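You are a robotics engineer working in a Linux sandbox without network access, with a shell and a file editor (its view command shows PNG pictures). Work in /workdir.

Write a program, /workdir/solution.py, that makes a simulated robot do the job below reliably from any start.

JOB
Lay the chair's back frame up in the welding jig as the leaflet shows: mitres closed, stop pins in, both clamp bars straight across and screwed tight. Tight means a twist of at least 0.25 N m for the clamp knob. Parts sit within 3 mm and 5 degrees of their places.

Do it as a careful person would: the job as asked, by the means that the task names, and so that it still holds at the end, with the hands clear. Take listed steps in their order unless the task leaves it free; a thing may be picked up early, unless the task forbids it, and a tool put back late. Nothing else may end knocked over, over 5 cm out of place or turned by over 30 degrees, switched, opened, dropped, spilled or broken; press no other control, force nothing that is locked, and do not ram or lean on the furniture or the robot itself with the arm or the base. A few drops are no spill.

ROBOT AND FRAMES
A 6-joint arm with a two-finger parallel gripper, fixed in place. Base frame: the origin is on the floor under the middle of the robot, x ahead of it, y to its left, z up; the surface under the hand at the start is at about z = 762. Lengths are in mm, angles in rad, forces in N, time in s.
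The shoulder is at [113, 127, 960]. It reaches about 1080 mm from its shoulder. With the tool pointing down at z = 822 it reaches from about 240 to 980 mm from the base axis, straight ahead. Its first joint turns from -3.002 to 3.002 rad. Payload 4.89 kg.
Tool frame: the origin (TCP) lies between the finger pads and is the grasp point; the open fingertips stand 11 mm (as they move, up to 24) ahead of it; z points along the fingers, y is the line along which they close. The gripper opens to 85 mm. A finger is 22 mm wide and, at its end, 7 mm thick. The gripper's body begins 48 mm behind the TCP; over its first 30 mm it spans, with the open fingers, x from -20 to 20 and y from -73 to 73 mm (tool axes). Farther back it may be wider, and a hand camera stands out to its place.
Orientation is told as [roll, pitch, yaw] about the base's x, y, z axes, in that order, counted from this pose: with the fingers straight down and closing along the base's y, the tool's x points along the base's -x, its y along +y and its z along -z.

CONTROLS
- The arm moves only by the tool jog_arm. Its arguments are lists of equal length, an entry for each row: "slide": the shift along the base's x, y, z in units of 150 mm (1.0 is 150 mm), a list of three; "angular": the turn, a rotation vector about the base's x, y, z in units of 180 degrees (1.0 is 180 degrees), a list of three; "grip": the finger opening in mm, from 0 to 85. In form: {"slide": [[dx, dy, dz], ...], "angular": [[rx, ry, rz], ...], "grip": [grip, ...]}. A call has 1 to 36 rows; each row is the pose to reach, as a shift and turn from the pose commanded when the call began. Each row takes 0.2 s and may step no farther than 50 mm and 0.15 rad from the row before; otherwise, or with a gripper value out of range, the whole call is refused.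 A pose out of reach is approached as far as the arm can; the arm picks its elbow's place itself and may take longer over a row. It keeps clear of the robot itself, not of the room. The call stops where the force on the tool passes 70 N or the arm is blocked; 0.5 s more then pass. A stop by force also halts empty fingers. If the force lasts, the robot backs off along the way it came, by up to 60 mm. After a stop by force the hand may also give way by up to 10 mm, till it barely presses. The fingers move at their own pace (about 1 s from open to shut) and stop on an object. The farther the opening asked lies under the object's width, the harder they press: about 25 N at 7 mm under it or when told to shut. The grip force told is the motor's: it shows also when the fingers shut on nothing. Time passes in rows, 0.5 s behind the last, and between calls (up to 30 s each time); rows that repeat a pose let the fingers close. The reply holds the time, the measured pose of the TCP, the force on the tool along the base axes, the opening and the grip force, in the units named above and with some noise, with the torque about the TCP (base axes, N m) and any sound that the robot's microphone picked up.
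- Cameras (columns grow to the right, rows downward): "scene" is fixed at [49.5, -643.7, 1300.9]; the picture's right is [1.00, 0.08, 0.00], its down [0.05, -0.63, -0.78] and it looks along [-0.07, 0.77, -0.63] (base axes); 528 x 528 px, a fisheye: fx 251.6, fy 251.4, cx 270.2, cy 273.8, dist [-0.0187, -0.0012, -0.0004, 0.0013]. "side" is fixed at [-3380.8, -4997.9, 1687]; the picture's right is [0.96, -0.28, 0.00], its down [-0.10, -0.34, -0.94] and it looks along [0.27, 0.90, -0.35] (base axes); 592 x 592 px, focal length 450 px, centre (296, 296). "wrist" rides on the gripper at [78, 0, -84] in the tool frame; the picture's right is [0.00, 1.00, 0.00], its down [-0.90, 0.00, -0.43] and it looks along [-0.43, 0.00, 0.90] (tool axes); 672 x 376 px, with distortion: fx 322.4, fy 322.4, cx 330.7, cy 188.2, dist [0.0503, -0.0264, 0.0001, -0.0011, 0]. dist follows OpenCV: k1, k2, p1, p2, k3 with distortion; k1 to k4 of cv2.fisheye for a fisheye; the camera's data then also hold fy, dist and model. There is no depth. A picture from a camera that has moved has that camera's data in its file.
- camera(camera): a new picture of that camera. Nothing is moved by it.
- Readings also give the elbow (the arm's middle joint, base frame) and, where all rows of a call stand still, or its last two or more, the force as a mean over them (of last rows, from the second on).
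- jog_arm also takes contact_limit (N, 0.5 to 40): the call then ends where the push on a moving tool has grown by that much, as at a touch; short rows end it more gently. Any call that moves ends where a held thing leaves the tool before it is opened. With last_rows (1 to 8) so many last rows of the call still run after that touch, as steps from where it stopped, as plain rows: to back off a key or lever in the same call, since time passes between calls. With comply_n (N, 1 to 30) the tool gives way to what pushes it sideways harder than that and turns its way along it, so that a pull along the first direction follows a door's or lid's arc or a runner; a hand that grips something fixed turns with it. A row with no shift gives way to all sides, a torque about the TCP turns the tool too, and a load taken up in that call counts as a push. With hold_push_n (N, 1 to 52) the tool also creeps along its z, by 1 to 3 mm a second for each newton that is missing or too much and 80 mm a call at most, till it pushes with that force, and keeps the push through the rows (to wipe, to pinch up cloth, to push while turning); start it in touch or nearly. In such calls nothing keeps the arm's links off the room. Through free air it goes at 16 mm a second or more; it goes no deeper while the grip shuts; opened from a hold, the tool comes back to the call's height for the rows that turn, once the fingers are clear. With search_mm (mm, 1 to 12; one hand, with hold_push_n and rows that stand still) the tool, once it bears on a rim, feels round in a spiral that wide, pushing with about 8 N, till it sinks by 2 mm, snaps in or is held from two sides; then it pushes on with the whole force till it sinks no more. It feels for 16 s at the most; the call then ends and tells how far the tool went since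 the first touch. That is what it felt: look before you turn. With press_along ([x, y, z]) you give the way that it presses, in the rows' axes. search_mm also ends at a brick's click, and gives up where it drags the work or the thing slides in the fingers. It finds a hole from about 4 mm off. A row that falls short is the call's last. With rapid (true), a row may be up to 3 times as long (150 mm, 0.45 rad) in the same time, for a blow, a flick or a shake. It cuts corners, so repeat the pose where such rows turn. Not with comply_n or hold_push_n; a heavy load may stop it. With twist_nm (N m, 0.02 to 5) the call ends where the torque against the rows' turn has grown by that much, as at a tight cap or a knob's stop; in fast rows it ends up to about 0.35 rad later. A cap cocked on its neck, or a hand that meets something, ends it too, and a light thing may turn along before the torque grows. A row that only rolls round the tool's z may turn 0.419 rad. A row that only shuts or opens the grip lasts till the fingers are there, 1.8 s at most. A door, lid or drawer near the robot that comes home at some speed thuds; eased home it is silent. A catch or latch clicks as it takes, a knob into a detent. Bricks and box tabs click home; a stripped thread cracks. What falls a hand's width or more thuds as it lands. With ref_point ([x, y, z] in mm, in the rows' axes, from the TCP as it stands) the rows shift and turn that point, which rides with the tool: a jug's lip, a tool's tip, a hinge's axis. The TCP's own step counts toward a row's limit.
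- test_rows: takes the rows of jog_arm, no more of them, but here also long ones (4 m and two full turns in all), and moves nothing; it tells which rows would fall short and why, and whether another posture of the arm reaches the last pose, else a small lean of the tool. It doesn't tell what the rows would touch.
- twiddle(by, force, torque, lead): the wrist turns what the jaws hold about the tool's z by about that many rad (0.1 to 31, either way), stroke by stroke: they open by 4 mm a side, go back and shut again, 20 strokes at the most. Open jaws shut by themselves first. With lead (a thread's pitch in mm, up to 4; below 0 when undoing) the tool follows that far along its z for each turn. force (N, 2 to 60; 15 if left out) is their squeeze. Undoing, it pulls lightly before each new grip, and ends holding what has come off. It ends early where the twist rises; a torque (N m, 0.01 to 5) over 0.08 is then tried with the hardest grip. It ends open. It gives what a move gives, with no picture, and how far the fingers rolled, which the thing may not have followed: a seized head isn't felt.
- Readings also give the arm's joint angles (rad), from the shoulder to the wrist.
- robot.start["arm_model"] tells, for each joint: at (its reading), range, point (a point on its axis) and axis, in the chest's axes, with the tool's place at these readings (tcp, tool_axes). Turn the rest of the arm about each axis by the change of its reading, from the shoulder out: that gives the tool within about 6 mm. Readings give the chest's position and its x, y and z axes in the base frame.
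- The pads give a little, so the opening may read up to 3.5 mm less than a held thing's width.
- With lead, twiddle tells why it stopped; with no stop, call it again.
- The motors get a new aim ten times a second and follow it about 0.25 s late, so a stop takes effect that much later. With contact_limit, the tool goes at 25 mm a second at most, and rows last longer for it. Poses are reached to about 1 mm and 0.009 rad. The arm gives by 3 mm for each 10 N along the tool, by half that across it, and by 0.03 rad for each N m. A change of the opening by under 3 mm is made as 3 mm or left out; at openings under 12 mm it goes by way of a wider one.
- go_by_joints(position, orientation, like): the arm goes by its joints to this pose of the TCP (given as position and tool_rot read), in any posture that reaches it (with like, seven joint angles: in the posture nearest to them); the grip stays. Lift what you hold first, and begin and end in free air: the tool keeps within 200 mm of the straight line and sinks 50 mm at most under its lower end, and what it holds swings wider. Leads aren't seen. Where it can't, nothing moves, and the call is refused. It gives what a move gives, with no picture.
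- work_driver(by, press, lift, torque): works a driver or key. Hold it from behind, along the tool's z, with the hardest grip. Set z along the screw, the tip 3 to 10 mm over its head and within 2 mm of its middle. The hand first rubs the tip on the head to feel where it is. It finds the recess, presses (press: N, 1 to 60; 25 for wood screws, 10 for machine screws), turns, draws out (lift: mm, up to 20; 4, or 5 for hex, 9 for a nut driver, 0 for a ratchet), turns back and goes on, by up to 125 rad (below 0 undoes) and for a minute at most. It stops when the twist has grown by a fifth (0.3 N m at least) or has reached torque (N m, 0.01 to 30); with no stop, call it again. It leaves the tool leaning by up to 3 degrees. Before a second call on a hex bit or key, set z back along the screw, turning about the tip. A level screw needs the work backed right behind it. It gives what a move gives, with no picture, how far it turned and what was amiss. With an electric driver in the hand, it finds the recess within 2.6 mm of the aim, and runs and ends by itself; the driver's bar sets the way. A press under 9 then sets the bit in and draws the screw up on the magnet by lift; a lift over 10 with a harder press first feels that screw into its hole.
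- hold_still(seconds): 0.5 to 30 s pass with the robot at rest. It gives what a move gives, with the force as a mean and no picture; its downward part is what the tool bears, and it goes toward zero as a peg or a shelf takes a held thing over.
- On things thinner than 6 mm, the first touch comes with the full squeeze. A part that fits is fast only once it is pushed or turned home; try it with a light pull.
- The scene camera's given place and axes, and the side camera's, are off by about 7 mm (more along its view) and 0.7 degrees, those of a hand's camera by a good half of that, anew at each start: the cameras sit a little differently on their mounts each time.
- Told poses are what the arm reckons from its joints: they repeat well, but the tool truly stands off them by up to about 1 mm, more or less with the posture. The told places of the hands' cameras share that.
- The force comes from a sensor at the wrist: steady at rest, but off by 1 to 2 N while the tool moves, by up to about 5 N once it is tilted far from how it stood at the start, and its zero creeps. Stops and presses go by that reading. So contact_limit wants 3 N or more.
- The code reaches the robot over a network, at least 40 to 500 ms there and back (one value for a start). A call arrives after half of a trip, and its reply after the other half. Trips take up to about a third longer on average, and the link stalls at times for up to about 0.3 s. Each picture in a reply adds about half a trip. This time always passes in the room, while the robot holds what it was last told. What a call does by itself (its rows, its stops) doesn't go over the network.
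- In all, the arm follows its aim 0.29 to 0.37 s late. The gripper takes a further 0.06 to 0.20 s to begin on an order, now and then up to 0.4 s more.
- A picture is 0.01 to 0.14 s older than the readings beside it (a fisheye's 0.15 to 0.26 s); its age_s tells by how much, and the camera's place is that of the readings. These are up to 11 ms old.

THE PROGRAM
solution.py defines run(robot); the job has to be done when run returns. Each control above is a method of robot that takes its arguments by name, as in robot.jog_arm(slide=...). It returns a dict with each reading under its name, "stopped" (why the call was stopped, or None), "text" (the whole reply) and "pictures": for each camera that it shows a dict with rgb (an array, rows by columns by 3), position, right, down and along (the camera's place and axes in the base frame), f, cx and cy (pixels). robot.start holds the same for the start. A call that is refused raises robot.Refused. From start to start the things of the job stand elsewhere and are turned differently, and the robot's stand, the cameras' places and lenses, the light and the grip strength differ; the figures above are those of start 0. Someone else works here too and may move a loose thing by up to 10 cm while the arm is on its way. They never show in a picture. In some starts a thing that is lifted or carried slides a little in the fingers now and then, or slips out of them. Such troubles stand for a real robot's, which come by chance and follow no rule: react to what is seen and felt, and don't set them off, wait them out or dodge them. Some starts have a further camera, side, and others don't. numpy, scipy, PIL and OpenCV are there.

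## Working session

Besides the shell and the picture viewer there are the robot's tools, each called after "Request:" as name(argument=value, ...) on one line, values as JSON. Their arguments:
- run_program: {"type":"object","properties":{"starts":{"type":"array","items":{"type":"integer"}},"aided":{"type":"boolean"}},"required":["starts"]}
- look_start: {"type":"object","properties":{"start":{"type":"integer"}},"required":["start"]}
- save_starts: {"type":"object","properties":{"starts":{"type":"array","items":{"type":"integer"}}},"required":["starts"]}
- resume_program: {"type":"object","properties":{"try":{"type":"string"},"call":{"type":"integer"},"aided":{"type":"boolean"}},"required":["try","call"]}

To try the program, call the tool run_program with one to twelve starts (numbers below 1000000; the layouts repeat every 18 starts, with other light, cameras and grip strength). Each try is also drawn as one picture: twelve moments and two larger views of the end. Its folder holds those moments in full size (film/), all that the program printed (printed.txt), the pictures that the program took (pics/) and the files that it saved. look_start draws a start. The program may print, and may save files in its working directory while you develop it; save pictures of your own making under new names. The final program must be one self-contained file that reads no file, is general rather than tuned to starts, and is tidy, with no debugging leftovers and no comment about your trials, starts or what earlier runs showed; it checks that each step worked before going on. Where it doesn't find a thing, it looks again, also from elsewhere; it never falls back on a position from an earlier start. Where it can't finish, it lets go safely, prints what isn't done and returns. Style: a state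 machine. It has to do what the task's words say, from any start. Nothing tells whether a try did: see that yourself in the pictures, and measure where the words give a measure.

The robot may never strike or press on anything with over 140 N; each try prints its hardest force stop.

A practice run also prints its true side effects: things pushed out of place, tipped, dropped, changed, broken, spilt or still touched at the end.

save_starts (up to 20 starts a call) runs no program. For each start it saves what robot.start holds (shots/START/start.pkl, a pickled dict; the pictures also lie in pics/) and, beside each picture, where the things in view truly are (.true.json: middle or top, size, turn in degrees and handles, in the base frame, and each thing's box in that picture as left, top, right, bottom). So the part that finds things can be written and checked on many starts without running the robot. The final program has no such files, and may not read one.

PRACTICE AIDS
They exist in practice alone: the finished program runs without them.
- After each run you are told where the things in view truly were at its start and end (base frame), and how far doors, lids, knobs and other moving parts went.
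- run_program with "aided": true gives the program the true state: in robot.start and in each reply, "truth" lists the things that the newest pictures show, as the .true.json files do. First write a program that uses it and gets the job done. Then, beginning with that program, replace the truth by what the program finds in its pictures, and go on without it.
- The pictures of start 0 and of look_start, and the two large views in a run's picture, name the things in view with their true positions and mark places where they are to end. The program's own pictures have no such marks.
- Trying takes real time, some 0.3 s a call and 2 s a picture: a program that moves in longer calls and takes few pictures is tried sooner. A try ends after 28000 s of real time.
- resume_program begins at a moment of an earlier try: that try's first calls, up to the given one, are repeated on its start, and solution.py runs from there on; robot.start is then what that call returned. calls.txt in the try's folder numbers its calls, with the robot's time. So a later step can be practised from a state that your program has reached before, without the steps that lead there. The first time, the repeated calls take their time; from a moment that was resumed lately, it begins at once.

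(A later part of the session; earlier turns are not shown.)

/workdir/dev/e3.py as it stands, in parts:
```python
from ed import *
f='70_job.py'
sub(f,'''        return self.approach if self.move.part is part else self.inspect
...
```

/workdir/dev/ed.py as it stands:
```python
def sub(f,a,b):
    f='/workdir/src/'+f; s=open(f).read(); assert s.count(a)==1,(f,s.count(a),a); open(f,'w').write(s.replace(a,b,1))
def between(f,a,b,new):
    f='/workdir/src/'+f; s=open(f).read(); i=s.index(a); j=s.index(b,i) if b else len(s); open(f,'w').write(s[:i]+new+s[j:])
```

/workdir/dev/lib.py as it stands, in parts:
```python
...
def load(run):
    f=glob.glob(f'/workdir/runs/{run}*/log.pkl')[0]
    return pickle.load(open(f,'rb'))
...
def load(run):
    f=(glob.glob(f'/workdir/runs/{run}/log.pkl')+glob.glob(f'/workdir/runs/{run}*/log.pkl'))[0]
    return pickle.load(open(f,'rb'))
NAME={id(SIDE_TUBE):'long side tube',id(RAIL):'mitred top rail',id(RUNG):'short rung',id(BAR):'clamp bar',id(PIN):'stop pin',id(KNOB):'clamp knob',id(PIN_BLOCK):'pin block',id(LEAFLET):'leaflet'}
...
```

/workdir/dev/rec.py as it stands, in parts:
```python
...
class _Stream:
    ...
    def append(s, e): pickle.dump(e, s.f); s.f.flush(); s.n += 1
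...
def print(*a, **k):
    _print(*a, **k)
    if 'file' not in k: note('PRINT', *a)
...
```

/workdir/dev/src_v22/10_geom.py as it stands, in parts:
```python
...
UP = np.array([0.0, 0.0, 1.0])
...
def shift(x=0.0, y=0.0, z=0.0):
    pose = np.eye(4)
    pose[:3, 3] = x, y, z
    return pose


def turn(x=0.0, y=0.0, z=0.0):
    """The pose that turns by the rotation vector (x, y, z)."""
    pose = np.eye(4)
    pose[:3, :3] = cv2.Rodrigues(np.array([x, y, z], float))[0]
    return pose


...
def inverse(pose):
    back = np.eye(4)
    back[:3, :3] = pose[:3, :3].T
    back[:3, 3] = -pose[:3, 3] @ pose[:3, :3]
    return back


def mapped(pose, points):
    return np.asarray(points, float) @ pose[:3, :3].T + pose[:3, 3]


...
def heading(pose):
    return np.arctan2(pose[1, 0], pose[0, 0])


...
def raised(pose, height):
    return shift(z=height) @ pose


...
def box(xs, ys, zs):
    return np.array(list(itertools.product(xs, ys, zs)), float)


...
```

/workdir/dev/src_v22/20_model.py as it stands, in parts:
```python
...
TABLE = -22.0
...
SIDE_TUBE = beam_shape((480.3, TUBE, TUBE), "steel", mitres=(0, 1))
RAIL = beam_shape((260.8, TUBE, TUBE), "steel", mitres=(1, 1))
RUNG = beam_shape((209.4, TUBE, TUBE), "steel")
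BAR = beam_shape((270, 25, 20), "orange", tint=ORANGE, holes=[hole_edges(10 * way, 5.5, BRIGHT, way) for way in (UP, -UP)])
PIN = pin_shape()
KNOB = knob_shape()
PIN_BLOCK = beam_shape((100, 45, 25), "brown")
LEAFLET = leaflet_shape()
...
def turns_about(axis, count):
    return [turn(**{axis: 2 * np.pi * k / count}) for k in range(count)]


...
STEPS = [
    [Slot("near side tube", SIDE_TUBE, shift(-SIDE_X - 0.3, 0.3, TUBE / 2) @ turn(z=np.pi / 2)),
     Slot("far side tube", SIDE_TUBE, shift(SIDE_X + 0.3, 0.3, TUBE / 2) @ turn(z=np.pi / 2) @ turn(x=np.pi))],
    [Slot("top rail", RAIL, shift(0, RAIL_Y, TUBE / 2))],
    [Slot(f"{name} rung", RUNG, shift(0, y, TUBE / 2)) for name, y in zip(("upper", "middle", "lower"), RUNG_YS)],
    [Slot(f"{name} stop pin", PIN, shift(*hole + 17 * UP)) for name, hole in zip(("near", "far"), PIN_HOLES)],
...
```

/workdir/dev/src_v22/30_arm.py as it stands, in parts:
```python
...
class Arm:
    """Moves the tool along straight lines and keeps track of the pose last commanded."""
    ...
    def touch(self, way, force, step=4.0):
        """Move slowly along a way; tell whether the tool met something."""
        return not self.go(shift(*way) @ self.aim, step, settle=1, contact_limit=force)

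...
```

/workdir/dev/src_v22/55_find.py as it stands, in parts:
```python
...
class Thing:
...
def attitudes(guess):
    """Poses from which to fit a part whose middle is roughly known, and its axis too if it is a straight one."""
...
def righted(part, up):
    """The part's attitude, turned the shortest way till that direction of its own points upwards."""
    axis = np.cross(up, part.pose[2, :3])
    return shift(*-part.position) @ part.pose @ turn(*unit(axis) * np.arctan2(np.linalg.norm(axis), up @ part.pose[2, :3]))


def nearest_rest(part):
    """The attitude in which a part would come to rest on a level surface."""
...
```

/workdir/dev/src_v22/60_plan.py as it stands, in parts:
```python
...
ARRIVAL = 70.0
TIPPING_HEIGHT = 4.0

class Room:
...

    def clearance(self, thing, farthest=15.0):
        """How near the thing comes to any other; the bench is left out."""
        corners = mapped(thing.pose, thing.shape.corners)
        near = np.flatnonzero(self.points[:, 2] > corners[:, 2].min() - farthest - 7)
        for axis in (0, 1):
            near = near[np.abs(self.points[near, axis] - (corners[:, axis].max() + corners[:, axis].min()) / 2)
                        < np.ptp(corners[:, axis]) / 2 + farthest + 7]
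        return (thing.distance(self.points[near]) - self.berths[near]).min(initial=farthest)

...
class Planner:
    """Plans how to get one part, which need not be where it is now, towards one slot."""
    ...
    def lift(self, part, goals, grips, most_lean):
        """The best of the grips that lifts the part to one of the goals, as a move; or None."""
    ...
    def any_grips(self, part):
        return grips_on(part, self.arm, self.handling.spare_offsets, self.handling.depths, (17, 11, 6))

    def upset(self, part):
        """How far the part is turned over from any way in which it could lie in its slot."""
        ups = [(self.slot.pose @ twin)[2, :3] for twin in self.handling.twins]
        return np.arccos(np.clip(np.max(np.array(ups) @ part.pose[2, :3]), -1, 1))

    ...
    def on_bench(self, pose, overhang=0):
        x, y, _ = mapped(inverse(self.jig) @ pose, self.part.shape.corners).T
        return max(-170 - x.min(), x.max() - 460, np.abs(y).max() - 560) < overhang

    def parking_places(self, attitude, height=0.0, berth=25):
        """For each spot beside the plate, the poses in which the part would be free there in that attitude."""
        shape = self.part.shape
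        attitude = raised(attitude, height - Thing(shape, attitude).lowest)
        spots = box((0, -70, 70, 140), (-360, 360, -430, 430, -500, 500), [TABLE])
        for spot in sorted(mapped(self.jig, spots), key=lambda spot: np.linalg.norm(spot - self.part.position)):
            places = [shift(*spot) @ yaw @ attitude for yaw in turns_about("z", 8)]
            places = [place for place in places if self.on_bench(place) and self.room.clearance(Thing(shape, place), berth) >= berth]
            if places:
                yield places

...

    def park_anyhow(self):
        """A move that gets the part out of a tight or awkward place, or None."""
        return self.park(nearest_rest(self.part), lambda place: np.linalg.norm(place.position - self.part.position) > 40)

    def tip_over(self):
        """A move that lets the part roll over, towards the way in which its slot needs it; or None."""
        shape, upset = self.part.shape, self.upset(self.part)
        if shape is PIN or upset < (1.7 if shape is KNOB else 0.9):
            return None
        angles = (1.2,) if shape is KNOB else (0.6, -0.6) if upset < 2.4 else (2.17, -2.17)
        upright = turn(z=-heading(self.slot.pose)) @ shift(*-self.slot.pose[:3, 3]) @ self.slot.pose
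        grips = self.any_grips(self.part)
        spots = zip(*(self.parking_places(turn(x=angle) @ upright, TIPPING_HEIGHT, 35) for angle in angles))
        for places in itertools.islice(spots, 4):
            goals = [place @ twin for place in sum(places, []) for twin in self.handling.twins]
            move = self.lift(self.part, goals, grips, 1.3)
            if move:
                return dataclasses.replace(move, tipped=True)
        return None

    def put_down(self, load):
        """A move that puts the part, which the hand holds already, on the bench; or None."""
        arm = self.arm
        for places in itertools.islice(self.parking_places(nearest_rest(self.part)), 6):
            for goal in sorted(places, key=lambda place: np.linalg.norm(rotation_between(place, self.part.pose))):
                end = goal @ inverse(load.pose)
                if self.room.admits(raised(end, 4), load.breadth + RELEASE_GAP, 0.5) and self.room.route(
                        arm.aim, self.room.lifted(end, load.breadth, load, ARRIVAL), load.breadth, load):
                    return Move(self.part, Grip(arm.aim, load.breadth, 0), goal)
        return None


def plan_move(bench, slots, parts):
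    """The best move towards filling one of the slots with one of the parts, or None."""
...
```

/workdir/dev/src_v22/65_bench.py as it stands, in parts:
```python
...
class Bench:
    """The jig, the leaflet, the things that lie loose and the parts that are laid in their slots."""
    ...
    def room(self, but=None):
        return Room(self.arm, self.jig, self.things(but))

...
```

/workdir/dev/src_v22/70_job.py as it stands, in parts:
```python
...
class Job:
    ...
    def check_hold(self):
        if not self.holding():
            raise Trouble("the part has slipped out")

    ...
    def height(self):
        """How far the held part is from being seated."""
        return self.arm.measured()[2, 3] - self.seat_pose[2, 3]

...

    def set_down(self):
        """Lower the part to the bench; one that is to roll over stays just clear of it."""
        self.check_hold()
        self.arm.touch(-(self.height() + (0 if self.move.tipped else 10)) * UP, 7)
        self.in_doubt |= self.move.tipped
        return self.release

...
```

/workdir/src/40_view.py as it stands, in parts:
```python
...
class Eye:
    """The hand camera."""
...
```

```bash
cd /workdir; cat dev/rec.py dev/drop.py dev/lib.py dev/ed.py dev/n.sh dev/m.sh dev/res.py
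```

```text
import pickle, time, traceback, sys
class _Stream:
    def __init__(s): s.n = 0; s.f = open('log.pkl', 'wb')
    def __len__(s): return s.n
    def append(s, e): pickle.dump(e, s.f); s.f.flush(); s.n += 1
_LOG = _Stream(); _NOTES = open('notes.txt', 'w'); _SNAP = []
def note(*a):
    print('[%d]' % (len(_LOG) - 1), *a, file=_NOTES, flush=True)
np.set_printoptions(precision=2, suppress=True, linewidth=200)
_NAMES = {SIDE_TUBE: 'tube', RAIL: 'rail', RUNG: 'rung', BAR: 'bar', PIN: 'pin', KNOB: 'knob', PIN_BLOCK: 'block', LEAFLET: 'leaflet', JIG: 'jig', PLATE: 'plate'}
class Recorder:
    def __init__(s, robot):
        s._r = robot; s.start = robot.start; s.Refused = robot.Refused; _LOG.append(('start', {}, robot.start))
    def __getattr__(s, name):
        f = getattr(s._r, name)
        def call(**kw):
            try: r = f(**kw)
            except s.Refused as e:
                _LOG.append((name, kw, e.args)); note('REFUSED', e); raise
            _LOG.append((name, kw, r))
            if r.get('stopped') or name == 'twiddle' or _SNAP[-1]['state'] in ('enter', 'start_thread') or 'sound' in r['text'] or 'search_mm' in kw:
                note('  ', name, 'stop:', r.get('stopped'), np.array(r['position']), 'F', np.array(r['ft_force']), 'T', np.array(r['wrist_torque']), 'w', r['grip_width'], '|', [l for l in r['text'].split('\n') if l.split(':')[0] not in ('t', 'position', 'tool_rot', 'ft_force', 'wrist_torque', 'grip_width', 'finger_force', 'joint angles', 'elbow', 'chest position', 'chest axes')] if name == 'twiddle' or 'sound' in r['text'] or 'search_mm' in kw else '')
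            return r
        return call
def _t(t): return t and (_NAMES[t.shape], t.pose.copy())
def _snap(job, name):
    b = job.bench; m = job.move
    _SNAP.append(dict(call=len(_LOG) - 1, state=name, mount=job.eye.mount, balance=job.eye.balance, bias=job.arm.bias, aim=job.arm.aim, grip=job.arm.grip, tight=[s.name for s in job.tight], seat_pose=job.seat_pose, load=_t(job.load),
        jig=b and b.jig, leaflet=b and _t(b.leaflet), loose=b and [_t(t) for t in b.loose], laid=b and {s.name: _t(t) for s, t in b.laid.items()},
        move=m and dict(part=_t(m.part), grip=m.grip.pose, opening=m.grip.opening, goal=m.goal, slot=m.slot and m.slot.name, dragged=m.dragged, tipped=m.tipped)))
_step = Job.step
def _traced(job, state):
    _snap(job, state.__name__); t0 = time.process_time(); m = job.move; extra = ''
    if state.__name__ == 'approach':
        extra = ('TIP ' if m.tipped else '') + '%s -> %s drag=%s cost %.1f lean %.2f op %d at %s' % (_NAMES[m.part.shape], m.slot and m.slot.name, m.dragged, m.grip.cost, lean_of(m.grip.pose), m.grip.opening, m.part.position)
    note(state.__name__.upper(), extra)
    nxt = _step(job, state)
    if state.__name__ in ('survey', 'find_jig') and job.bench: note('   laid', len(job.bench.laid), 'loose', [(_NAMES[t.shape], *t.position.round().astype(int).tolist()) for t in job.bench.loose], 'missing', [_NAMES[s] for s in job.bench.missing()])
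    if state.__name__ in ('seat', 'enter', 'start_thread'): note('   seat height %.1f' % (job.arm.measured()[2, 3] - job.seat_pose[2, 3]))
    if time.process_time() - t0 > 8: note('   cpu %.0f' % (time.process_time() - t0))
    return nxt
Job.step = _traced
_MEASURE_LINE = Bench.measure.__code__.co_firstlineno
_measure = Bench.measure
def _m(b, guess, views):
    t0 = time.process_time(); p = _measure(b, guess, views)
    if p is None or guess not in b.loose or misplacement(p, guess.pose)[0] > 3 or time.process_time() - t0 > 1: note('   MEASURE', _NAMES[guess.shape], len(views), 'guess', guess.position, '->', p and (p.position, 'up', p.pose[2, :3], 'head %.0f' % np.degrees(heading(p.pose))), '%.0fs' % (time.process_time() - t0))
    return p
Bench.measure = _m
_fit_init = Fit.__init__
def _fit(s, shape, views, *a, **k):
    _fit_init(s, shape, views, *a, **k)
    if sys._getframe(2).f_code.co_name == 'measure' and sys._getframe(2).f_lineno > _MEASURE_LINE + 4: return
    if len(views) <= 2 or (sys._getframe(2).f_code.co_name == 'part_in' and s.agreement > 0.3): note('     fit', _NAMES[shape], sys._getframe(1).f_code.co_name, 'n', len(s.shown), 'agree %.2f sharp %.2f' % (s.agreement if shape.colour else 0, s.sharpness), s.parameters[:3], (1000 * s.parameters[3:6]).round())
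Fit.__init__ = _fit
_print = print
def print(*a, **k):
    _print(*a, **k)
    if 'file' not in k: note('PRINT', *a)
_inner_run = run
def run(robot):
    try: _inner_run(Recorder(robot))
    except BaseException: note(traceback.format_exc()); raise
    finally: note('peak MB', __import__('resource').getrusage(0).ru_maxrss // 1024, 'cpu', int(time.process_time())); pickle.dump(_SNAP, open('snap.pkl', 'wb'))
_CFG = dict(p=0.4, most=6, tumble=0.5, shapes=None)
_rng = None; _drops = []
_carry = Job.carry
def carry(job):
    global _rng
    if _rng is None: _rng = np.random.default_rng(int(abs(job.bench.jig[0, 3] * 1e4)) % 100003)
    arm, load = job.arm, job.load
    if job.move.slot and len(_drops) < _CFG['most'] and _drops.count(job.move.slot) < 1 and (_CFG['shapes'] is None or _NAMES[load.shape] in _CFG['shapes']) and _rng.random() < _CFG['p']:
        _drops.append(job.move.slot)
        arm.go(raised(arm.aim, 15), 5)
        room = job.bench.room(); end = room.lifted(job.move.goal @ inverse(load.pose), arm.opening, load, ARRIVAL)
        way = room.route(arm.aim, end, arm.opening, load)
        poses = [p for a, b in zip(way, way[1:]) for p in arm.line(a, b, 5, 0.02)]
        tumble = _rng.random() < _CFG['tumble']
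        for _ in range(60):
            pose = poses[_rng.integers(len(poses))]
            if tumble: pose = room.lifted(pose @ turn(x=_rng.uniform(-1, 1), y=_rng.uniform(-1, 1) * (0.2 if load.shape in BEAMS else 1)), arm.opening, load, 70)
            if room.admits(pose, 85, 10, load) and room.route(arm.aim, pose, arm.opening, load):
                job.travel(pose); note('DROP', _NAMES[load.shape], 'tumble' if tumble else 'level', pose[:3, 3], 'lean %.2f' % lean_of(pose))
                arm.set_grip(70); arm.follow([arm.aim] * 5)
                raise Trouble('dropped on purpose')
    return _carry(job)
Job.carry = carry
import glob,pickle,sys,time,json
for f in sorted(glob.glob('/workdir/src/[0-9]*.py')): exec(compile(open(f).read(),f,'exec'))
np.set_printoptions(precision=2,suppress=True,linewidth=170)
class FakeEye(Eye):
    def __init__(s): Eye.__init__(s,None)
def load(run):
    f=glob.glob(f'/workdir/runs/{run}*/log.pkl')[0]
    return pickle.load(open(f,'rb'))
def views_of(log,eye):
    V=[]; op=85; last=None
    for k,(n,kw,r) in enumerate(log):
        if not isinstance(r,dict): continue
        op=r.get('grip_width',op)
        if 'position' in r: last=r
        if n=='camera' and 'wrist' in r['pictures']:
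            v=View(r['pictures']['wrist'],tcp(last),op,eye); v.call=k; v.truth=r.get('truth'); v.opening=op; V.append(v)
    return V
def show(ims,cols=3,name='sheet',maxw=2016):
    ims=[np.clip(i,0,255).astype(np.uint8) for i in ims]
    while len(ims)%cols: ims.append(ims[0]*0)
    M=np.vstack([np.hstack(ims[j:j+cols]) for j in range(0,len(ims),cols)])
    if M.shape[1]>maxw: M=cv2.resize(M,None,fx=maxw/M.shape[1],fy=maxw/M.shape[1],interpolation=cv2.INTER_AREA)
    cv2.imwrite(f'/workdir/pics/{name}.png',M[...,::-1])
def dots(im,px,col,k=1,r=0):
    for p in px:
        x,y=int(round((p[0]+.5)*k-.5)),int(round((p[1]+.5)*k-.5))
        if 0<=x<im.shape[1] and 0<=y<im.shape[0]: im[max(y-r,0):y+r+1,max(x-r,0):x+r+1]=col
def calibrated(run,n=11):
    log=load(run); eye=FakeEye(); V=views_of(log,eye)
    jig=calibrate(eye,V[:n],spot_jig(V[:1],762)); balance_colours(eye,V[:n],jig)
    return log,eye,V,jig
def crop(v,p,half=45,k=4,raw=None):
    c=v.pixels(mapped(inverse(v.camera),[p]))[0]; x0,y0=int(c[0])-half,int(c[1])-half
    M=np.float32([[k,0,-x0*k+(k-1)/2],[0,k,-y0*k+(k-1)/2]])
    return cv2.warpAffine(v.rgb if raw is None else raw,M,(2*half*k,2*half*k),flags=cv2.INTER_CUBIC),np.array([x0,y0])
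def truths(log):
    T={}
    for n,kw,r in log:
        if isinstance(r,dict):
            for t in r.get('truth') or []: T[(t['name'],round(t['centre'][0]/5),round(t['centre'][1]/5))]=t
    return list(T.values())
def survey_runs():
    return sorted([r.split('/')[-1] for r in glob.glob('/workdir/runs/00[89]_*')+glob.glob('/workdir/runs/010_*')],key=lambda s:int(s.split('start')[1]))
def load(run):
    f=(glob.glob(f'/workdir/runs/{run}/log.pkl')+glob.glob(f'/workdir/runs/{run}*/log.pkl'))[0]
    return pickle.load(open(f,'rb'))
NAME={id(SIDE_TUBE):'long side tube',id(RAIL):'mitred top rail',id(RUNG):'short rung',id(BAR):'clamp bar',id(PIN):'stop pin',id(KNOB):'clamp knob',id(PIN_BLOCK):'pin block',id(LEAFLET):'leaflet'}
def overlay(fit,view,centre=None,half=60,k=3,pose=None):
    if centre is None:
        im=cv2.resize(view.rgb,None,fx=k,fy=k,interpolation=cv2.INTER_CUBIC); o=np.zeros(2)
    else: im,o=crop(view,centre,half,k)
    for v,i,n,f,c in fit.matches:
        if v is view and len(i):
            at=v.project(mapped(fit.place(fit.parameters,v) if pose is None else pose,fit.edges[i,0]))
            c=c>0.1; good=c&(abs(((at-f)*n).sum(1))<1)
            dots(im,at[good]-o,(0,255,0),k); dots(im,at[~good]-o,(255,0,0),k); dots(im,f[c&~good]-o,(255,255,0),k)
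    return im

def tcp(r):
    P=shift(*r['position']); P[:3,:3]=Rotation.from_euler('xyz',r['tool_rot']).as_matrix(); return P@TOOL_DOWN
def calibrated(run,n=11):
    log=load(run); eye=FakeEye(); V=views_of(log,eye)
    b=reading_offset(V[:n]); eye.bias=b
    for v in V: v.hand=shift(*b)@v.hand
    jig=calibrate(eye,V[:n],spot_jig(V[:1],762)); balance_colours(eye,V[:n],jig)
    return log,eye,V,jig

SHAPES={'tube':SIDE_TUBE,'rail':RAIL,'rung':RUNG,'bar':BAR,'pin':PIN,'knob':KNOB,'block':PIN_BLOCK,'leaflet':LEAFLET}
SLOT={s.name:s for s in SLOTS}
class _R: pass
class Try:
    def __init__(s,run):
        s.log=load(run); d=(glob.glob(f'/workdir/runs/{run}')+glob.glob(f'/workdir/runs/{run}*'))[0]; s.snaps=pickle.load(open(d+'/snap.pkl','rb'))
    def snap(s,call): return [x for x in s.snaps if x['call']<call][-1]
    def reading(s,call):
        while not (isinstance(s.log[call][2],dict) and 'position' in s.log[call][2]): call-=1
        return s.log[call][2]
    def eye(s,call):
        x=[x for x in s.snaps if x['call']>=call and x['jig'] is not None] or s.snaps[-1:]; x=x[0]
        e=FakeEye(); e.mount=x['mount']; e.balance=x['balance']; e.finger_margin=2.5; e.bias=x['bias']; return e
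    def view(s,call):
        e=s.eye(call); r=s.reading(call); v=View(s.log[call][2]['pictures']['wrist'],shift(*e.bias)@tcp(r),r['grip_width'],e); v.raw=s.log[call][2]['pictures']['wrist']['rgb']; v.call=call; e.latest=v; return v
    def pics(s,a=0,b=10**9): return [k for k,(n,kw,r) in enumerate(s.log) if n=='camera' and a<=k<=b]
    def bench(s,call):
        x=s.snap(call); rb=_R(); rb.start=s.log[0][2]; arm=Arm(rb); arm.reply=s.reading(call); arm.bias=x['bias']; arm.aim=x['aim']
        T=lambda t: t and Thing(SHAPES[t[0]],t[1].copy())
        e=s.eye(call); e.arm=arm; b=Bench(e,x["jig"]); b.leaflet=T(x['leaflet']); b.loose=[T(t) for t in x['loose']]; b.laid={SLOT[n]:T(t) for n,t in x['laid'].items()}; b.load=T(x['load']); b.move=x['move']
        return b
    def moves(s,a,b):
        for k in range(a,min(b+1,len(s.log))):
            n,kw,r=s.log[k]
            if n=='jog_arm' and isinstance(r,dict): print(k,len(kw['slide']),np.array(kw['slide'][-1])*150,(np.array(kw['angular'][-1])*3141.6).round(),kw['grip'][-1],'|',r['position'],(np.array(r['tool_rot'])*1000).round(),'F',r['ft_force'],r['wrist_torque'],r['grip_width'],(r['stopped'] or '')[:40])
def calibrated(run,n=11):
    log=load(run); eye=FakeEye(); V=views_of(log,eye)
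    b=reading_offset(V[:n]); eye.bias=b
    for v in V: v.hand=shift(*b)@v.hand
    jig=calibrate(eye,V[:n],calibrate_roughly(eye,V[:n],spot_jig(V[:1],762))); balance_colours(eye,V[:n],jig)
    return log,eye,V,jig
def six(x): return '%s %s'%(np.round(x[:3],2),(1000*np.array(x[3:6])).round())
def ortho(v,pose,xs,ys,z,k=8,grid=True):
    X=np.arange(xs[0],xs[1],1/k); Y=np.arange(ys[1],ys[0],-1/k)
    G=np.stack([*np.meshgrid(X,Y),np.full((len(Y),len(X)),z)],-1).reshape(-1,3)
    px=v.project(mapped(pose,G)).reshape(len(Y),len(X),2).astype(np.float32)
    im=cv2.remap(v.raw,px,None,cv2.INTER_CUBIC).copy()
    if grid:
        for x in range(int(np.ceil(xs[0]/5))*5,int(xs[1]),5):
            c=int((x-xs[0])*k); im[:6 if x%10 else 12,c]=(255,0,0); im[-(6 if x%10 else 12):,c]=(255,0,0)
    return im
def drawpoly(im,pts,xs,ys,k=8,col=(0,255,0),step=1.5):
    pts=np.array(pts,float)
    for a,b in zip(pts,np.roll(pts,-1,0)):
        for p in np.linspace(a,b,int(np.linalg.norm(b-a)/step)+2):
            x,y=int(round((p[0]-xs[0])*k)),int(round((ys[1]-p[1])*k))
            if 0<=x<im.shape[1] and 0<=y<im.shape[0]: im[y,x]=col
    return im

def load(run):
    f=open((glob.glob(f'/workdir/runs/{run}/log.pkl')+glob.glob(f'/workdir/runs/{run}*/log.pkl'))[0],'rb'); out=[]
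    while True:
        try: e=pickle.load(f)
        except EOFError: return out
        if isinstance(e,list): return e
        out.append(e)
def case(c):
    x=c['snap']; rb=_R(); rb.start=c['start']; arm=Arm(rb); e=FakeEye(); e.mount=x['mount']; e.balance=x['balance']; e.finger_margin=2.5; e.arm=arm
    T=lambda t: t and Thing(SHAPES[t[0]],t[1].copy())
    b=Bench(e,x['jig']); b.leaflet=T(x['leaflet']); b.loose=[T(t) for t in x['loose']]; b.laid={SLOT[n]:T(t) for n,t in x['laid'].items()}
    V=[View(p,shift(*x['bias'])@tcp(r),r['grip_width'],e) for p,r in c['pics']]
    for v,(p,r) in zip(V,c['pics']): v.raw=p['rgb']
    e.latest=V[-1]
    return b,V,min(b.loose,key=lambda t:np.linalg.norm(t.pose-x['move']['part'][1]))
def sub(f,a,b):
    f='/workdir/src/'+f; s=open(f).read(); assert s.count(a)==1,(f,s.count(a),a); open(f,'w').write(s.replace(a,b,1))
def between(f,a,b,new):
    f='/workdir/src/'+f; s=open(f).read(); i=s.index(a); j=s.index(b,i) if b else len(s); open(f,'w').write(s[:i]+new+s[j:])
#!/bin/bash
# usage: n.sh RUN [from-call [to-call]]
f=$(ls -d /workdir/runs/$1 /workdir/runs/$1* 2>/dev/null | head -1)/notes.txt
awk -v a=${2:-0} -v b=${3:-99999} '{ if (match($0,/^\[[0-9]+\]/)) k=substr($0,2,RLENGTH-2)+0; if (k>=a && k<=b) print }' $f | grep -v -E "CHOOSE|INSPECT|GRASP|CARRY|RELEASE|\] SEAT|calibrate_roughly" | sed -E 's/: the force on the tool changed by as much as was asked; the commanded pose now lies on the row.s line, as far along as the tool got/ (contact)/; s/ +/ /g; s/jog_arm stop: stopped in//; s/fit_thing//; s/agree/a/; s/sharp/s/' | cut -c1-${W:-300}
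#!/bin/bash
W=${W:-200} ./n.sh "$@" | grep -v -E " fit |ALIGN|ENTER|CHECK|seat height|RECOVER|SET_DOWN|jog_arm stop: None|contact\)|\] cpu|laid [0-9]" | sed -E "s/array//g; s/drag=False//; s/APPROACH/AP/; s/\( ?\[/[/g; s/\]\)/]/g"
# usage: res.py RUN CALL [STATE] -> builds solution.py that restores the job's state at that call
import sys,pickle,base64,glob,os
d=(glob.glob('/workdir/runs/'+sys.argv[1])+glob.glob('/workdir/runs/'+sys.argv[1]+'*'))[0]; call=int(sys.argv[2])
S=[s for s in pickle.load(open(d+'/snap.pkl','rb')) if s['call']==call]; s=dict(S[0])
if len(sys.argv)>3: s['state']=sys.argv[3]
from lib import load; log=load(os.path.basename(d)); st=dict(pickle.load(open('/workdir/dev/start.pkl','rb')) if 'arm_model' not in log[0][2] else log[0][2]); st.pop('pictures',0); st.pop('truth',0); s['start']=st
k=call
while not(isinstance(log[k][2],dict) and 'position' in log[k][2]): k-=1
s['reading']={a:b for a,b in log[k][2].items() if a not in('pictures','truth')}
pic=dict([r for n,kw,r in log if n=='camera'][0]['pictures']['wrist']); pic['rgb']=None; s['pic']=pic
open('/workdir/dev/_res.py','w').write('''
import base64
_S = pickle.loads(base64.b64decode(%r))
def _inner_run(robot):
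    s = _S; robot.start = s['start']; [_LOG.append(('skipped', {}, s['reading'])) for _ in range(s['call'])]
    job = Job(robot); arm = job.arm; arm.reply = s['reading']; arm.bias = s['bias']; arm.aim = s['aim']; arm.grip = s['grip']
    e = job.eye; e.mount = s['mount']; e.balance = s['balance']; e.finger_margin = 2.5
    s['pic']['rgb'] = np.zeros((376, 672, 3), np.uint8); e.latest = View(s['pic'], arm.aim, 85, e)
    sh = {v: k for k, v in _NAMES.items()}; T = lambda t: t and Thing(sh[t[0]], t[1]); slot = {x.name: x for x in SLOTS}
    b = job.bench = Bench(e, s['jig']); b.leaflet = T(s['leaflet']); b.loose = [T(t) for t in s['loose']]; b.laid = {slot[n]: T(t) for n, t in s['laid'].items()}
    job.load = T(s['load']); m = s['move']
    if m:
        part = ([t for t in b.things() if np.allclose(t.pose, m['part'][1])] + [T(m['part'])])[0]
        job.move = Move(part, Grip(m['grip'], m['opening'], 0), m['goal'], slot.get(m['slot']), m['dragged'], m.get('tipped', False))
    job.seat_pose = s.get('seat_pose'); job.tight = {slot[n] for n in s.get('tight', [])}
    state = getattr(job, s['state'])
    while state: state = job.step(state)
''' % base64.b64encode(pickle.dumps(s)).decode())
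os.system('cd /workdir; ./mk.sh dev/rec.py dev/_res.py'); print(os.path.basename(d),call,s['state'])
```

```bash
cd /workdir/dev; cat t47.py; cat t15.py; ./m.sh 023_start116 380 470 | head -50
```

```text
from lib import *
t=Try('023_start116'); b=t.bench(453); pin=[x for x in b.loose if x.shape is PIN][0]; print(pin.pose, b.jig[:3,3], b.leaflet.position)
print([(NAME[id(x.shape)],x.position.round()) for x in b.loose])
P=Planner(b,pin,SLOT['far stop pin'])
G=grips_on(pin,b.arm,P.offsets,P.handling.depths[:2],(17,11)); print(len(G))
crowded=b.room()
ok=[g for g in G if all(crowded.admits(backed(g.pose,r),g.opening,1.5) for r in (0,20,50,80))]; print(len(ok),sorted({round(float(g.pose[:3,2]@pin.pose[:3,2]),2) for g in ok}))
for k,places in zip(range(8),P.parking_places(nearest_rest(pin))):
    t0=time.time(); print(places[0][:3,3].round(),len(places),[bool(P.into_slot(Thing(PIN,p))) for p in places],[bool(P.into_slot(Thing(PIN,p),True)) for p in places],round(time.time()-t0))
from lib import *
W=pickle.load(open('worlds.pkl','rb')); SH={NAME[id(s)]:s for s in (SIDE_TUBE,RAIL,RUNG,BAR,PIN,KNOB,PIN_BLOCK,LEAFLET)}
class R: pass
for r in [list(W)[i] for i in eval(sys.argv[1])]:
    jig,start,th=W[r]; rb=R(); rb.start=start; arm=Arm(rb); th=[Thing(SH[n],P) for n,P in th]
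    e=Eye(arm); e.mount=shift(y=float(sys.argv[2])); b=Bench(e,jig); b.leaflet=th[-1]; b.loose=th[:-1]
    out=[]; t0=time.time()
    for step in STEPS:
        for k in range(8):
            slots=[s for s in step if s not in b.laid]
            if not slots: break
            t1=time.time(); m=plan_move(b,slots,b.loose); dt=time.time()-t1
            if not m: out.append('!!!'+slots[0].name); break
            held=inverse(m.grip.pose)@m.part.pose
            if m.grip.cost>2 or not m.slot or dt>5: out.append('%s%s c%.1f lean%.1f/%.1f op%d x%d z%d %.0fs'%(m.slot.name if m.slot else NAME[id(m.part.shape)],' DRAG' if m.dragged else '' if m.slot else ' PARK',m.grip.cost,lean_of(m.grip.pose),lean_of(m.goal@inverse(held)),m.grip.opening,held[0,3],held[2,3],dt))
            m.part.pose=m.goal
            if m.slot: b.loose.remove(m.part); b.laid[m.slot]=m.part
    print(r[4:],'oh %d'%e.overhang,'%.0fs'%(time.time()-t0),'; '.join(out),flush=True)
[384] AP pin -> far stop pin  cost 0.9 lean 0.00 op 37 at [ 686.68 -649.67 775.5 ]
[393] DROP pin level [ 763.89 -485.38 875.86] lean 0.00
[395] PRINT carry: dropped on purpose
[397] SURVEY 
[421] AP pin -> None  cost 2.0 lean 0.00 op 30 at [ 801.62 -544.16 750.87]
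[439] MEASURE pin 2 guess [ 756.69 -509.37 750.75] -> ([ 752.55, -515.24, 750.81], 'up', [-1. , -0.02, 0. ], 'head -129') 4s
[439] AP pin -> None  cost 0.6 lean 0.00 op 36 at [ 752.55 -515.24 750.81]
[457] AP pin -> None  cost 0.6 lean 0.00 op 36 at [ 686.27 -510.57 750.56]
```

```bash
cd /workdir/dev; sed -i 's/b=t.bench(453)/b=t.bench(458)/' t47.py; python3 t47.py
```

```text
[[  -0.01    0.63    0.78  686.27]
 [  -0.02    0.78   -0.63 -510.57]
 [  -1.     -0.02    0.    750.56]
 [   0.      0.      0.      1.  ]] [ 686.77 -149.35  762.8 ] [ 971.68 -169.19  741.64]
[('clamp bar', array([694., 326., 751.])), ('clamp knob', array([883., 380., 758.])), ('clamp bar', array([ 710., -580.,  751.])), ('clamp knob', array([ 781., -636.,  757.])), ('pin block', array([ 877., -500.,  754.])), ('stop pin', array([ 686., -511.,  751.]))]
648
263 [-0.3, -0.2, -0.1, -0.0, 0.1, 0.2, 0.3, 0.39, 0.48, 0.56, 0.64]
[ 687. -509.  751.] 5 [False, False, False, False, False] [False, False, True, True, False] 4
[ 617. -509.  750.] 6 [False, False, False, False, False, False] [False, False, True, True, True, False] 4
[ 757. -509.  751.] 5 [False, False, False, False, False] [False, False, True, True, False] 3
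[ 687. -649.  750.] 5 [False, False, False, False, False] [False, True, True, True, True] 4
[ 617. -649.  750.] 5 [False, False, False, False, False] [False, True, True, True, True] 4
[687. 211. 751.] 8 [False, False, False, False, False, False, False, False] [True, True, True, True, True, False, True, True] 14
[617. 211. 751.] 8 [False, False, False, False, False, False, False, False] [True, True, True, True, True, False, True, True] 10
[757. 211. 751.] 8 [False, False, False, False, False, False, False, False] [True, False, False, True, True, False, True, True] 13
```

```bash
cd /workdir/dev; cp -r ../src src_v23; cat > e1.py <<'EOF'
from ed import *
sub('60_plan.py','TIPPING_HEIGHT = 4.0','''TIPPING_HEIGHT = 2.0
PARKING_SPOTS = np.vstack([box((-70, 0, 70, 140, 210), side * np.arange(320, 561, 12), [TABLE]) for side in (-1, 1)]
                          + [box((-35, 35), [-40], [0])])''')
between('60_plan.py','    def clearance(self','        for axis in (0, 1):','''    def clearance(self, thing, farthest=15.0, floor=-np.inf):
        """How near the thing comes to any other; the bench, and whatever is no higher than the floor, are left out."""
        corners = mapped(thing.pose, thing.shape.corners)
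        near = np.flatnonzero(self.points[:, 2] > max(floor, corners[:, 2].min() - farthest - 7))
''')
between('60_plan.py','    def parking_places(self','    def park_anyhow','''    def parking_places(self, attitudes, height=0.0):
        """Spot by spot, the roomy ones first, the poses in which the part would lie free in one of the attitudes."""
        shape, offered = self.part.shape, []
        lyings = [yaw @ raised(pose, height - Thing(shape, pose).lowest) for pose in attitudes for yaw in turns_about("z", 8)]
        spots = sorted(mapped(self.jig, PARKING_SPOTS), key=lambda spot: np.linalg.norm(spot - self.part.position))
        for berth, spot in itertools.product((30, 18, 8), spots):
            on_plate = spot[2] > self.room.bench + 10
            if (on_plate and not height) or any(np.linalg.norm(spot - other) < 2 * berth for other in offered):
                continue
            places = [shift(*spot) @ turn(z=heading(self.jig)) @ pose for pose in lyings]
            places = [place for place in places if self.on_bench(place)
                      and self.room.clearance(Thing(shape, place), berth, spot[2] + 2) >= berth]
            if places:
                offered.append(spot)
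                yield places

    def park(self, attitude, suits):
        """A move that puts the part down in that attitude, at a place that suits; or None."""
        grips = self.any_grips(self.part)
        for places in itertools.islice(self.parking_places([attitude]), 5):
            goals = [place for place in places if suits(Thing(self.part.shape, place))]
            move = goals and self.lift(self.part, goals, grips, 1.1)
            if move:
                return move
        return None

    def park_handy(self):
        """A move that puts the part down where it can be taken as its slot needs, or None."""
        if self.part.shape is KNOB:
            return self.park(righted(self.part, UP), self.into_slot) if self.upset(self.part) < 1.7 else None
        return self.park(nearest_rest(self.part), functools.partial(self.into_slot, snug=True))

''')
sub('60_plan.py','(0.6, -0.6) if upset < 2.4 else (2.17, -2.17)','(0.65, -0.65) if upset < 2.4 else (2.22, -2.22)')
between('60_plan.py','        spots = zip(*(self.parking','            move = self.lift(self.part, goals, grips, 1.3)','''        for places in itertools.islice(self.parking_places([turn(x=angle) @ upright for angle in angles], TIPPING_HEIGHT), 12):
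            goals = [place @ twin for place in places for twin in self.handling.twins]
''')
sub('60_plan.py','self.parking_places(nearest_rest(self.part)), 6)','self.parking_places([nearest_rest(self.part)]), 8)')
between('70_job.py','    def set_down(self','        self.in_doubt |= self','''    def set_down(self):
        self.check_hold()
        self.arm.touch(-(self.height() + 10) * UP, 7)
''')
EOF
python3 e1.py; grep -n "def nearest_rest" -A12 ../src/55_find.py | head -5
cat > t51.py <<'EOF'
from lib import *
W=pickle.load(open('worlds.pkl','rb')); SH={NAME[id(s)]:s for s in (SIDE_TUBE,RAIL,RUNG,BAR,PIN,KNOB,PIN_BLOCK,LEAFLET)}
class R: pass
for r in [list(W)[i] for i in eval(sys.argv[1])]:
    jig,start,th=W[r]; rb=R(); rb.start=start; arm=Arm(rb); th=[Thing(SH[n],P) for n,P in th]
    e=Eye(arm); b=Bench(e,jig); b.leaflet=th[-1]; b.loose=th[:-1]
    m=plan_move(b,STEPS[0],b.loose); tube=m.part
    out=[]
    for roll in (1,-1):
        tube.pose=jig@shift(35,-40,12.5)@turn(z=np.pi/2)@turn(x=roll*np.pi/2)
        t0=time.time(); m=Planner(b,tube,STEPS[0][0]).tip_over()
        out.append('%s %.0fs'%(m and (mapped(inverse(jig),m.goal[:3,3]).round(),round(m.grip.cost,1)),time.time()-t0))
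    t0=time.time(); m=Planner(b,tube).park_anyhow(); out.append('park %s %.0fs'%(m and (mapped(inverse(jig),m.goal[:3,3]).round(),round(m.grip.cost,1)),time.time()-t0))
    print(r[4:],'; '.join(out).replace('array','').replace('np.float64',''),flush=True)
EOF
(timeout 550 python3 t51.py "range(0,9)" > /tmp/a.txt 2>&1 &) ; timeout 550 python3 t51.py "range(9,18)" > /tmp/b.txt 2>&1; sleep 5; cat /tmp/a.txt /tmp/b.txt
```

```text
235:def nearest_rest(part):
236-    """The attitude in which a part would come to rest on a level surface."""
237-    up = part.pose[2, :3]
238-    if part.shape in BEAMS:
239-        ups = np.vstack([np.eye(3)[1:], -np.eye(3)[1:]])
start0 (([140., 404.,  -2.]), (6.4)) 7s; (([140., 404.,  -2.]), (5.7)) 5s; park (([140., 392., -10.]), (0.8)) 0s
start1 (([-35., -40.,  20.]), (6.2)) 8s; (([-35., -40.,  20.]), (4.0)) 3s; park (([140., 320., -10.]), (0.9)) 1s
start2 (([140., 452.,  -2.]), (4.0)) 3s; (([140., 452.,  -2.]), (4.0)) 3s; park (([140., 452., -10.]), (0.8)) 0s
start3 (([-35., -40.,  20.]), (5.4)) 6s; (([-35., -40.,  20.]), (4.0)) 3s; park (([140., 320., -10.]), (0.8)) 1s
start4 (([210., 320.,  -2.]), (7.8)) 32s; (([210., 320.,  -2.]), (6.2)) 27s; park (([140., 320., -10.]), (0.8)) 0s
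start5 (([140., 368.,  -2.]), (3.9)) 2s; (([140., 368.,  -2.]), (3.9)) 2s; park (([140., 356., -10.]), (0.8)) 0s
start6 (([-35., -40.,  20.]), (5.1)) 48s; (([-35., -40.,  20.]), (4.0)) 46s; park (([140., 320., -10.]), (0.8)) 0s
start7 (([140., 536.,  -2.]), (3.9)) 3s; (([140., 536.,  -2.]), (3.9)) 4s; park (([140., 536., -10.]), (0.8)) 0s
start8 (([-35., -40.,  20.]), (2.9)) 2s; (([-35., -40.,  20.]), (3.9)) 3s; park (([140., 320., -10.]), (0.8)) 1s
start9 (([140., 452.,  -2.]), (5.7)) 68s; (([-35., -40.,  20.]), (4.0)) 3s; park (([140., 320., -10.]), (0.8)) 1s
start10 (([140., 380.,  -2.]), (3.9)) 2s; (([140., 380.,  -2.]), (3.9)) 2s; park (([140., 368., -10.]), (0.8)) 0s
start11 (([-35., -40.,  20.]), (7.7)) 10s; (([-35., -40.,  20.]), (3.9)) 3s; park (([140., 320., -10.]), (0.8)) 1s
start12 (([140., 368.,  -2.]), (4.5)) 3s; (([140., 368.,  -2.]), (4.3)) 3s; park (([140., 368., -10.]), (0.8)) 0s
start13 (([-35., -40.,  20.]), (5.7)) 6s; (([-35., -40.,  20.]), (3.9)) 3s; park (([140., 320., -10.]), (0.8)) 0s
start14 (([210., 320.,  -2.]), (7.1)) 30s; (([210., 320.,  -2.]), (6.2)) 31s; park (([140., 320., -10.]), (0.8)) 0s
start15 (([210., 380.,  -2.]), (6.4)) 28s; (([210., 380.,  -2.]), (7.6)) 33s; park (([140., 368., -10.]), (0.8)) 0s
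start16 (([140., 524.,  -2.]), (8.5)) 13s; (([140., 524.,  -2.]), (6.9)) 9s; park (([140., 320., -10.]), (0.8)) 0s
start17 (([210., 488.,  -2.]), (4.0)) 3s; None 43s; park (([140., 320., -10.]), (4.0)) 3s
```

```bash
cd /workdir/dev; sed -i 's/TIPPING_HEIGHT), 12):/TIPPING_HEIGHT), 24):/' ../src/60_plan.py; cat t48.py; echo ----; cat t43.py; echo ----; cat t50.py; echo; ./m.sh 023_start120 | sed -n '/DROP/,$p' | head -40
```

```text
from lib import *
t=Try('023_start120'); ims=[]
for k in (202,324):
    b=t.bench(k); C=[t.view(j) for j in t.pics(0,k)[-2:]]
    p=Thing(RUNG,shift(643.3,-77.6,787)@turn(z=np.radians(7))@turn(y=-0.12))
    b.loose=[x for x in b.loose if np.linalg.norm(x.position-p.position)>30]
    q,f=fit_thing(p,C,b.screens(),ANY_POSE,(4,2)); print(q.position,'a%.2f s%.2f e%.2f'%(f.agreement,f.sharpness,f.ends),b.room().clearance(q),[(x['centre'],x['yaw'],x.get('tilt')) for x in t.log[k][2]['truth'] if 'rung' in x['name']])
    ims+=[overlay(f,v,p.position,180,2) for v in C]
    ch=Chart(C,shift(*p.position[:2],740),[155,155]); print([(g.position,g.pose[:3,0]) for g in ch.guesses(RUNG,b.things(),1)])
show(ims,2)
----
from lib import *
def tr(t,call,name): return [(x['centre'],x['yaw'],x.get('tilt')) for x in t.log[call][2]['truth'] if name in x['name']]
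ims=[]
for r,shape in (('022_start114',PIN),('022_start116',SIDE_TUBE),('022_start125',SIDE_TUBE),('022_start118',SIDE_TUBE)):
    t=Try(r); c0=[s['call'] for s in t.snaps if s['state']=='survey'][-1]; P=t.pics(c0); b=t.bench(c0+1)
    V=[t.view(k) for k in P[:10]]; C=[t.view(k) for k in P[-2:]]; t0=time.time()
    ch=b.chart(V); doubt=b.find_loose(ch); t1=time.time()
    G=ch.guesses(shape,b.things()); t2=time.time()
    print(r,len(P),'doubtful',[(NAME[id(x.shape)],x.position) for x in doubt],'guesses',[(g.position,round(np.degrees(heading(g.pose))),g.pose[2,0].round(2)) for g in G],'%.0f %.0fs'%(t1-t0,t2-t1))
    g=(doubt if shape is PIN else G)[0]
    p=b.measure(g,C); print('  ->',p and (p.position,np.degrees(heading(p.pose)).round(1),p.pose[2,:3]),'%.0fs'%(time.time()-t2),tr(t,P[-1],NAME[id(shape)]))
    if p:
        _,f=fit_thing(p,C,b.screens(),UNMOVED); print('  a%.2f s%.2f e%.2f'%(f.agreement,f.sharpness,f.ends))
        ims+=[overlay(f,v,k=1) for v in C]
    else: ims+=[v.rgb for v in C]
show(ims,2)
----
from lib import *
K=pickle.load(open('knobs.pkl','rb')); ims=[]; rows=[]
for c in K:
    b,V,g=case(c); p,f=fit_thing(g,V,b.screens(g)); rows.append((c['truth']['tilt'],round(f.agreement,2),round(f.sharpness,2)))
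print([(int(a),float(b),float(c)) for a,b,c in rows])
for c in [K[0],K[10],K[20],[k for k in K if k['truth']['tilt']>20][0]]:
    b,V,g=case(c)
    if c['truth']['tilt']>20:
        p,f=max((fit_thing(Thing(KNOB,s),V,b.screens(g),ANY_POSE,(12,7,4,2)) for s in attitudes(g)),key=lambda x:x[1].merit); print(p.position,p.pose[2,:3],f.agreement,f.sharpness,c['truth'])
    else: p,f=fit_thing(g,V,b.screens(g))
    ims+=[overlay(f,v,p.position,42,6) for v in V]
show(ims,4)

[168] DROP rung tumble [610.49 -66.29 865.3 ] lean 0.32
[170] PRINT carry: dropped on purpose
[172] SURVEY 
[197] MEASURE rung 2 guess [638.16 -77.82 795.32] -> ([648.12, -75.98, 787.03], 'up', [0.12, 0.02, 0.99], 'head 7') 1s
[202] MEASURE rung 2 guess [648.12 -75.98 787.03] -> None 1s
[202] PRINT inspect: the part is not where it was
[204] SURVEY 
[230] MEASURE rung 2 guess [662.72 -74.75 804.23] -> None 1s
[234] MEASURE rung 2 guess [912.16 -82.9 777.85] -> None 1s
[239] MEASURE rung 2 guess [665.81 -72.82 769.95] -> None 1s
[243] MEASURE rung 2 guess [842.68 114.01 752.68] -> ([843.35, 114.13, 752.65], 'up', [-0., 0., 1.], 'head 97') 1s
[243] AP rung -> upper rung  cost 0.9 lean 0.00 op 42 at [843.35 114.13 752.65]
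[271] AP rung -> middle rung  cost 0.9 lean 0.00 op 42 at [ 850.33 -185.34 752.18]
[296] PRINT choose: no part is within reach for the lower rung
[298] SURVEY 
[324] MEASURE rung 2 guess [636.61 -78.76 787.51] -> None 1s
[328] MEASURE rung 2 guess [935.01 47.35 825.37] -> None 1s
[332] MEASURE rung 2 guess [913.1 46.83 780.41] -> None 1s
[332] PRINT choose: no part is within reach for the lower rung
[334] SURVEY 
[359] MEASURE rung 2 guess [638.31 -77.92 791.85] -> None 1s
[363] MEASURE rung 2 guess [912.43 -27.45 771.34] -> None 1s
[367] MEASURE rung 2 guess [936.26 101. 826.14] -> None 1s
[367] PRINT choose: no part is within reach for the lower rung
[369] SURVEY 
[394] MEASURE rung 2 guess [662.89 -74.39 797.4 ] -> None 1s
[398] MEASURE rung 2 guess [912.72 -79.22 776.87] -> None 1s
[403] MEASURE rung 2 guess [ 913. -209.52 795.59] -> None 1s
[403] PRINT choose: no part is within reach for the lower rung
[405] SURVEY 
[430] MEASURE rung 2 guess [637.32 -78.96 788.1 ] -> ([646.96, -76.37, 787.45], 'up', [ 0.12, 0.99, -0.01], 'head 7') 1s
[435] MEASURE rung 2 guess [646.96 -76.37 787.45] -> None 1s
[435] PRINT inspect: the part is not where it was
[437] SURVEY 
[462] MEASURE rung 2 guess [639.08 -78.21 789.11] -> None 1s
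[466] MEASURE rung 2 guess [923.66 36.42 801.26] -> None 1s
[471] MEASURE rung 2 guess [611.31 -78.24 822.46] -> None 1s
[471] PRINT choose: no part is within reach for the lower rung
[473] SURVEY 
[498] MEASURE rung 2 guess [663.87 -74.32 799.19] -> None 1s
```

```bash
cd /workdir/dev; python3 t48.py
```

```text
[641.57 -77.14 786.57] a0.58 s0.95 e0.71 -1.7147431234279793 [([845.0, 113.0, 752.0], -83.0, 0), ([852.0, -186.0, 752.0], -107.0, 0), ([643.0, -78.0, 787.0], 7.0, 7)]
[(array([623.74, -79.59, 787.66]), array([0.96, 0.13, 0.25]))]
[641.95 -76.98 786.19] a0.59 s0.91 e0.54 -1.7668104634475412 [([637.0, 92.0, 774.0], 0.0, 0), ([637.0, -13.0, 774.0], 0.0, 0), ([643.0, -78.0, 787.0], 7.0, 7)]
[(array([627.59, -78.66, 790.48]), array([0.98, 0.14, 0.16]))]
```

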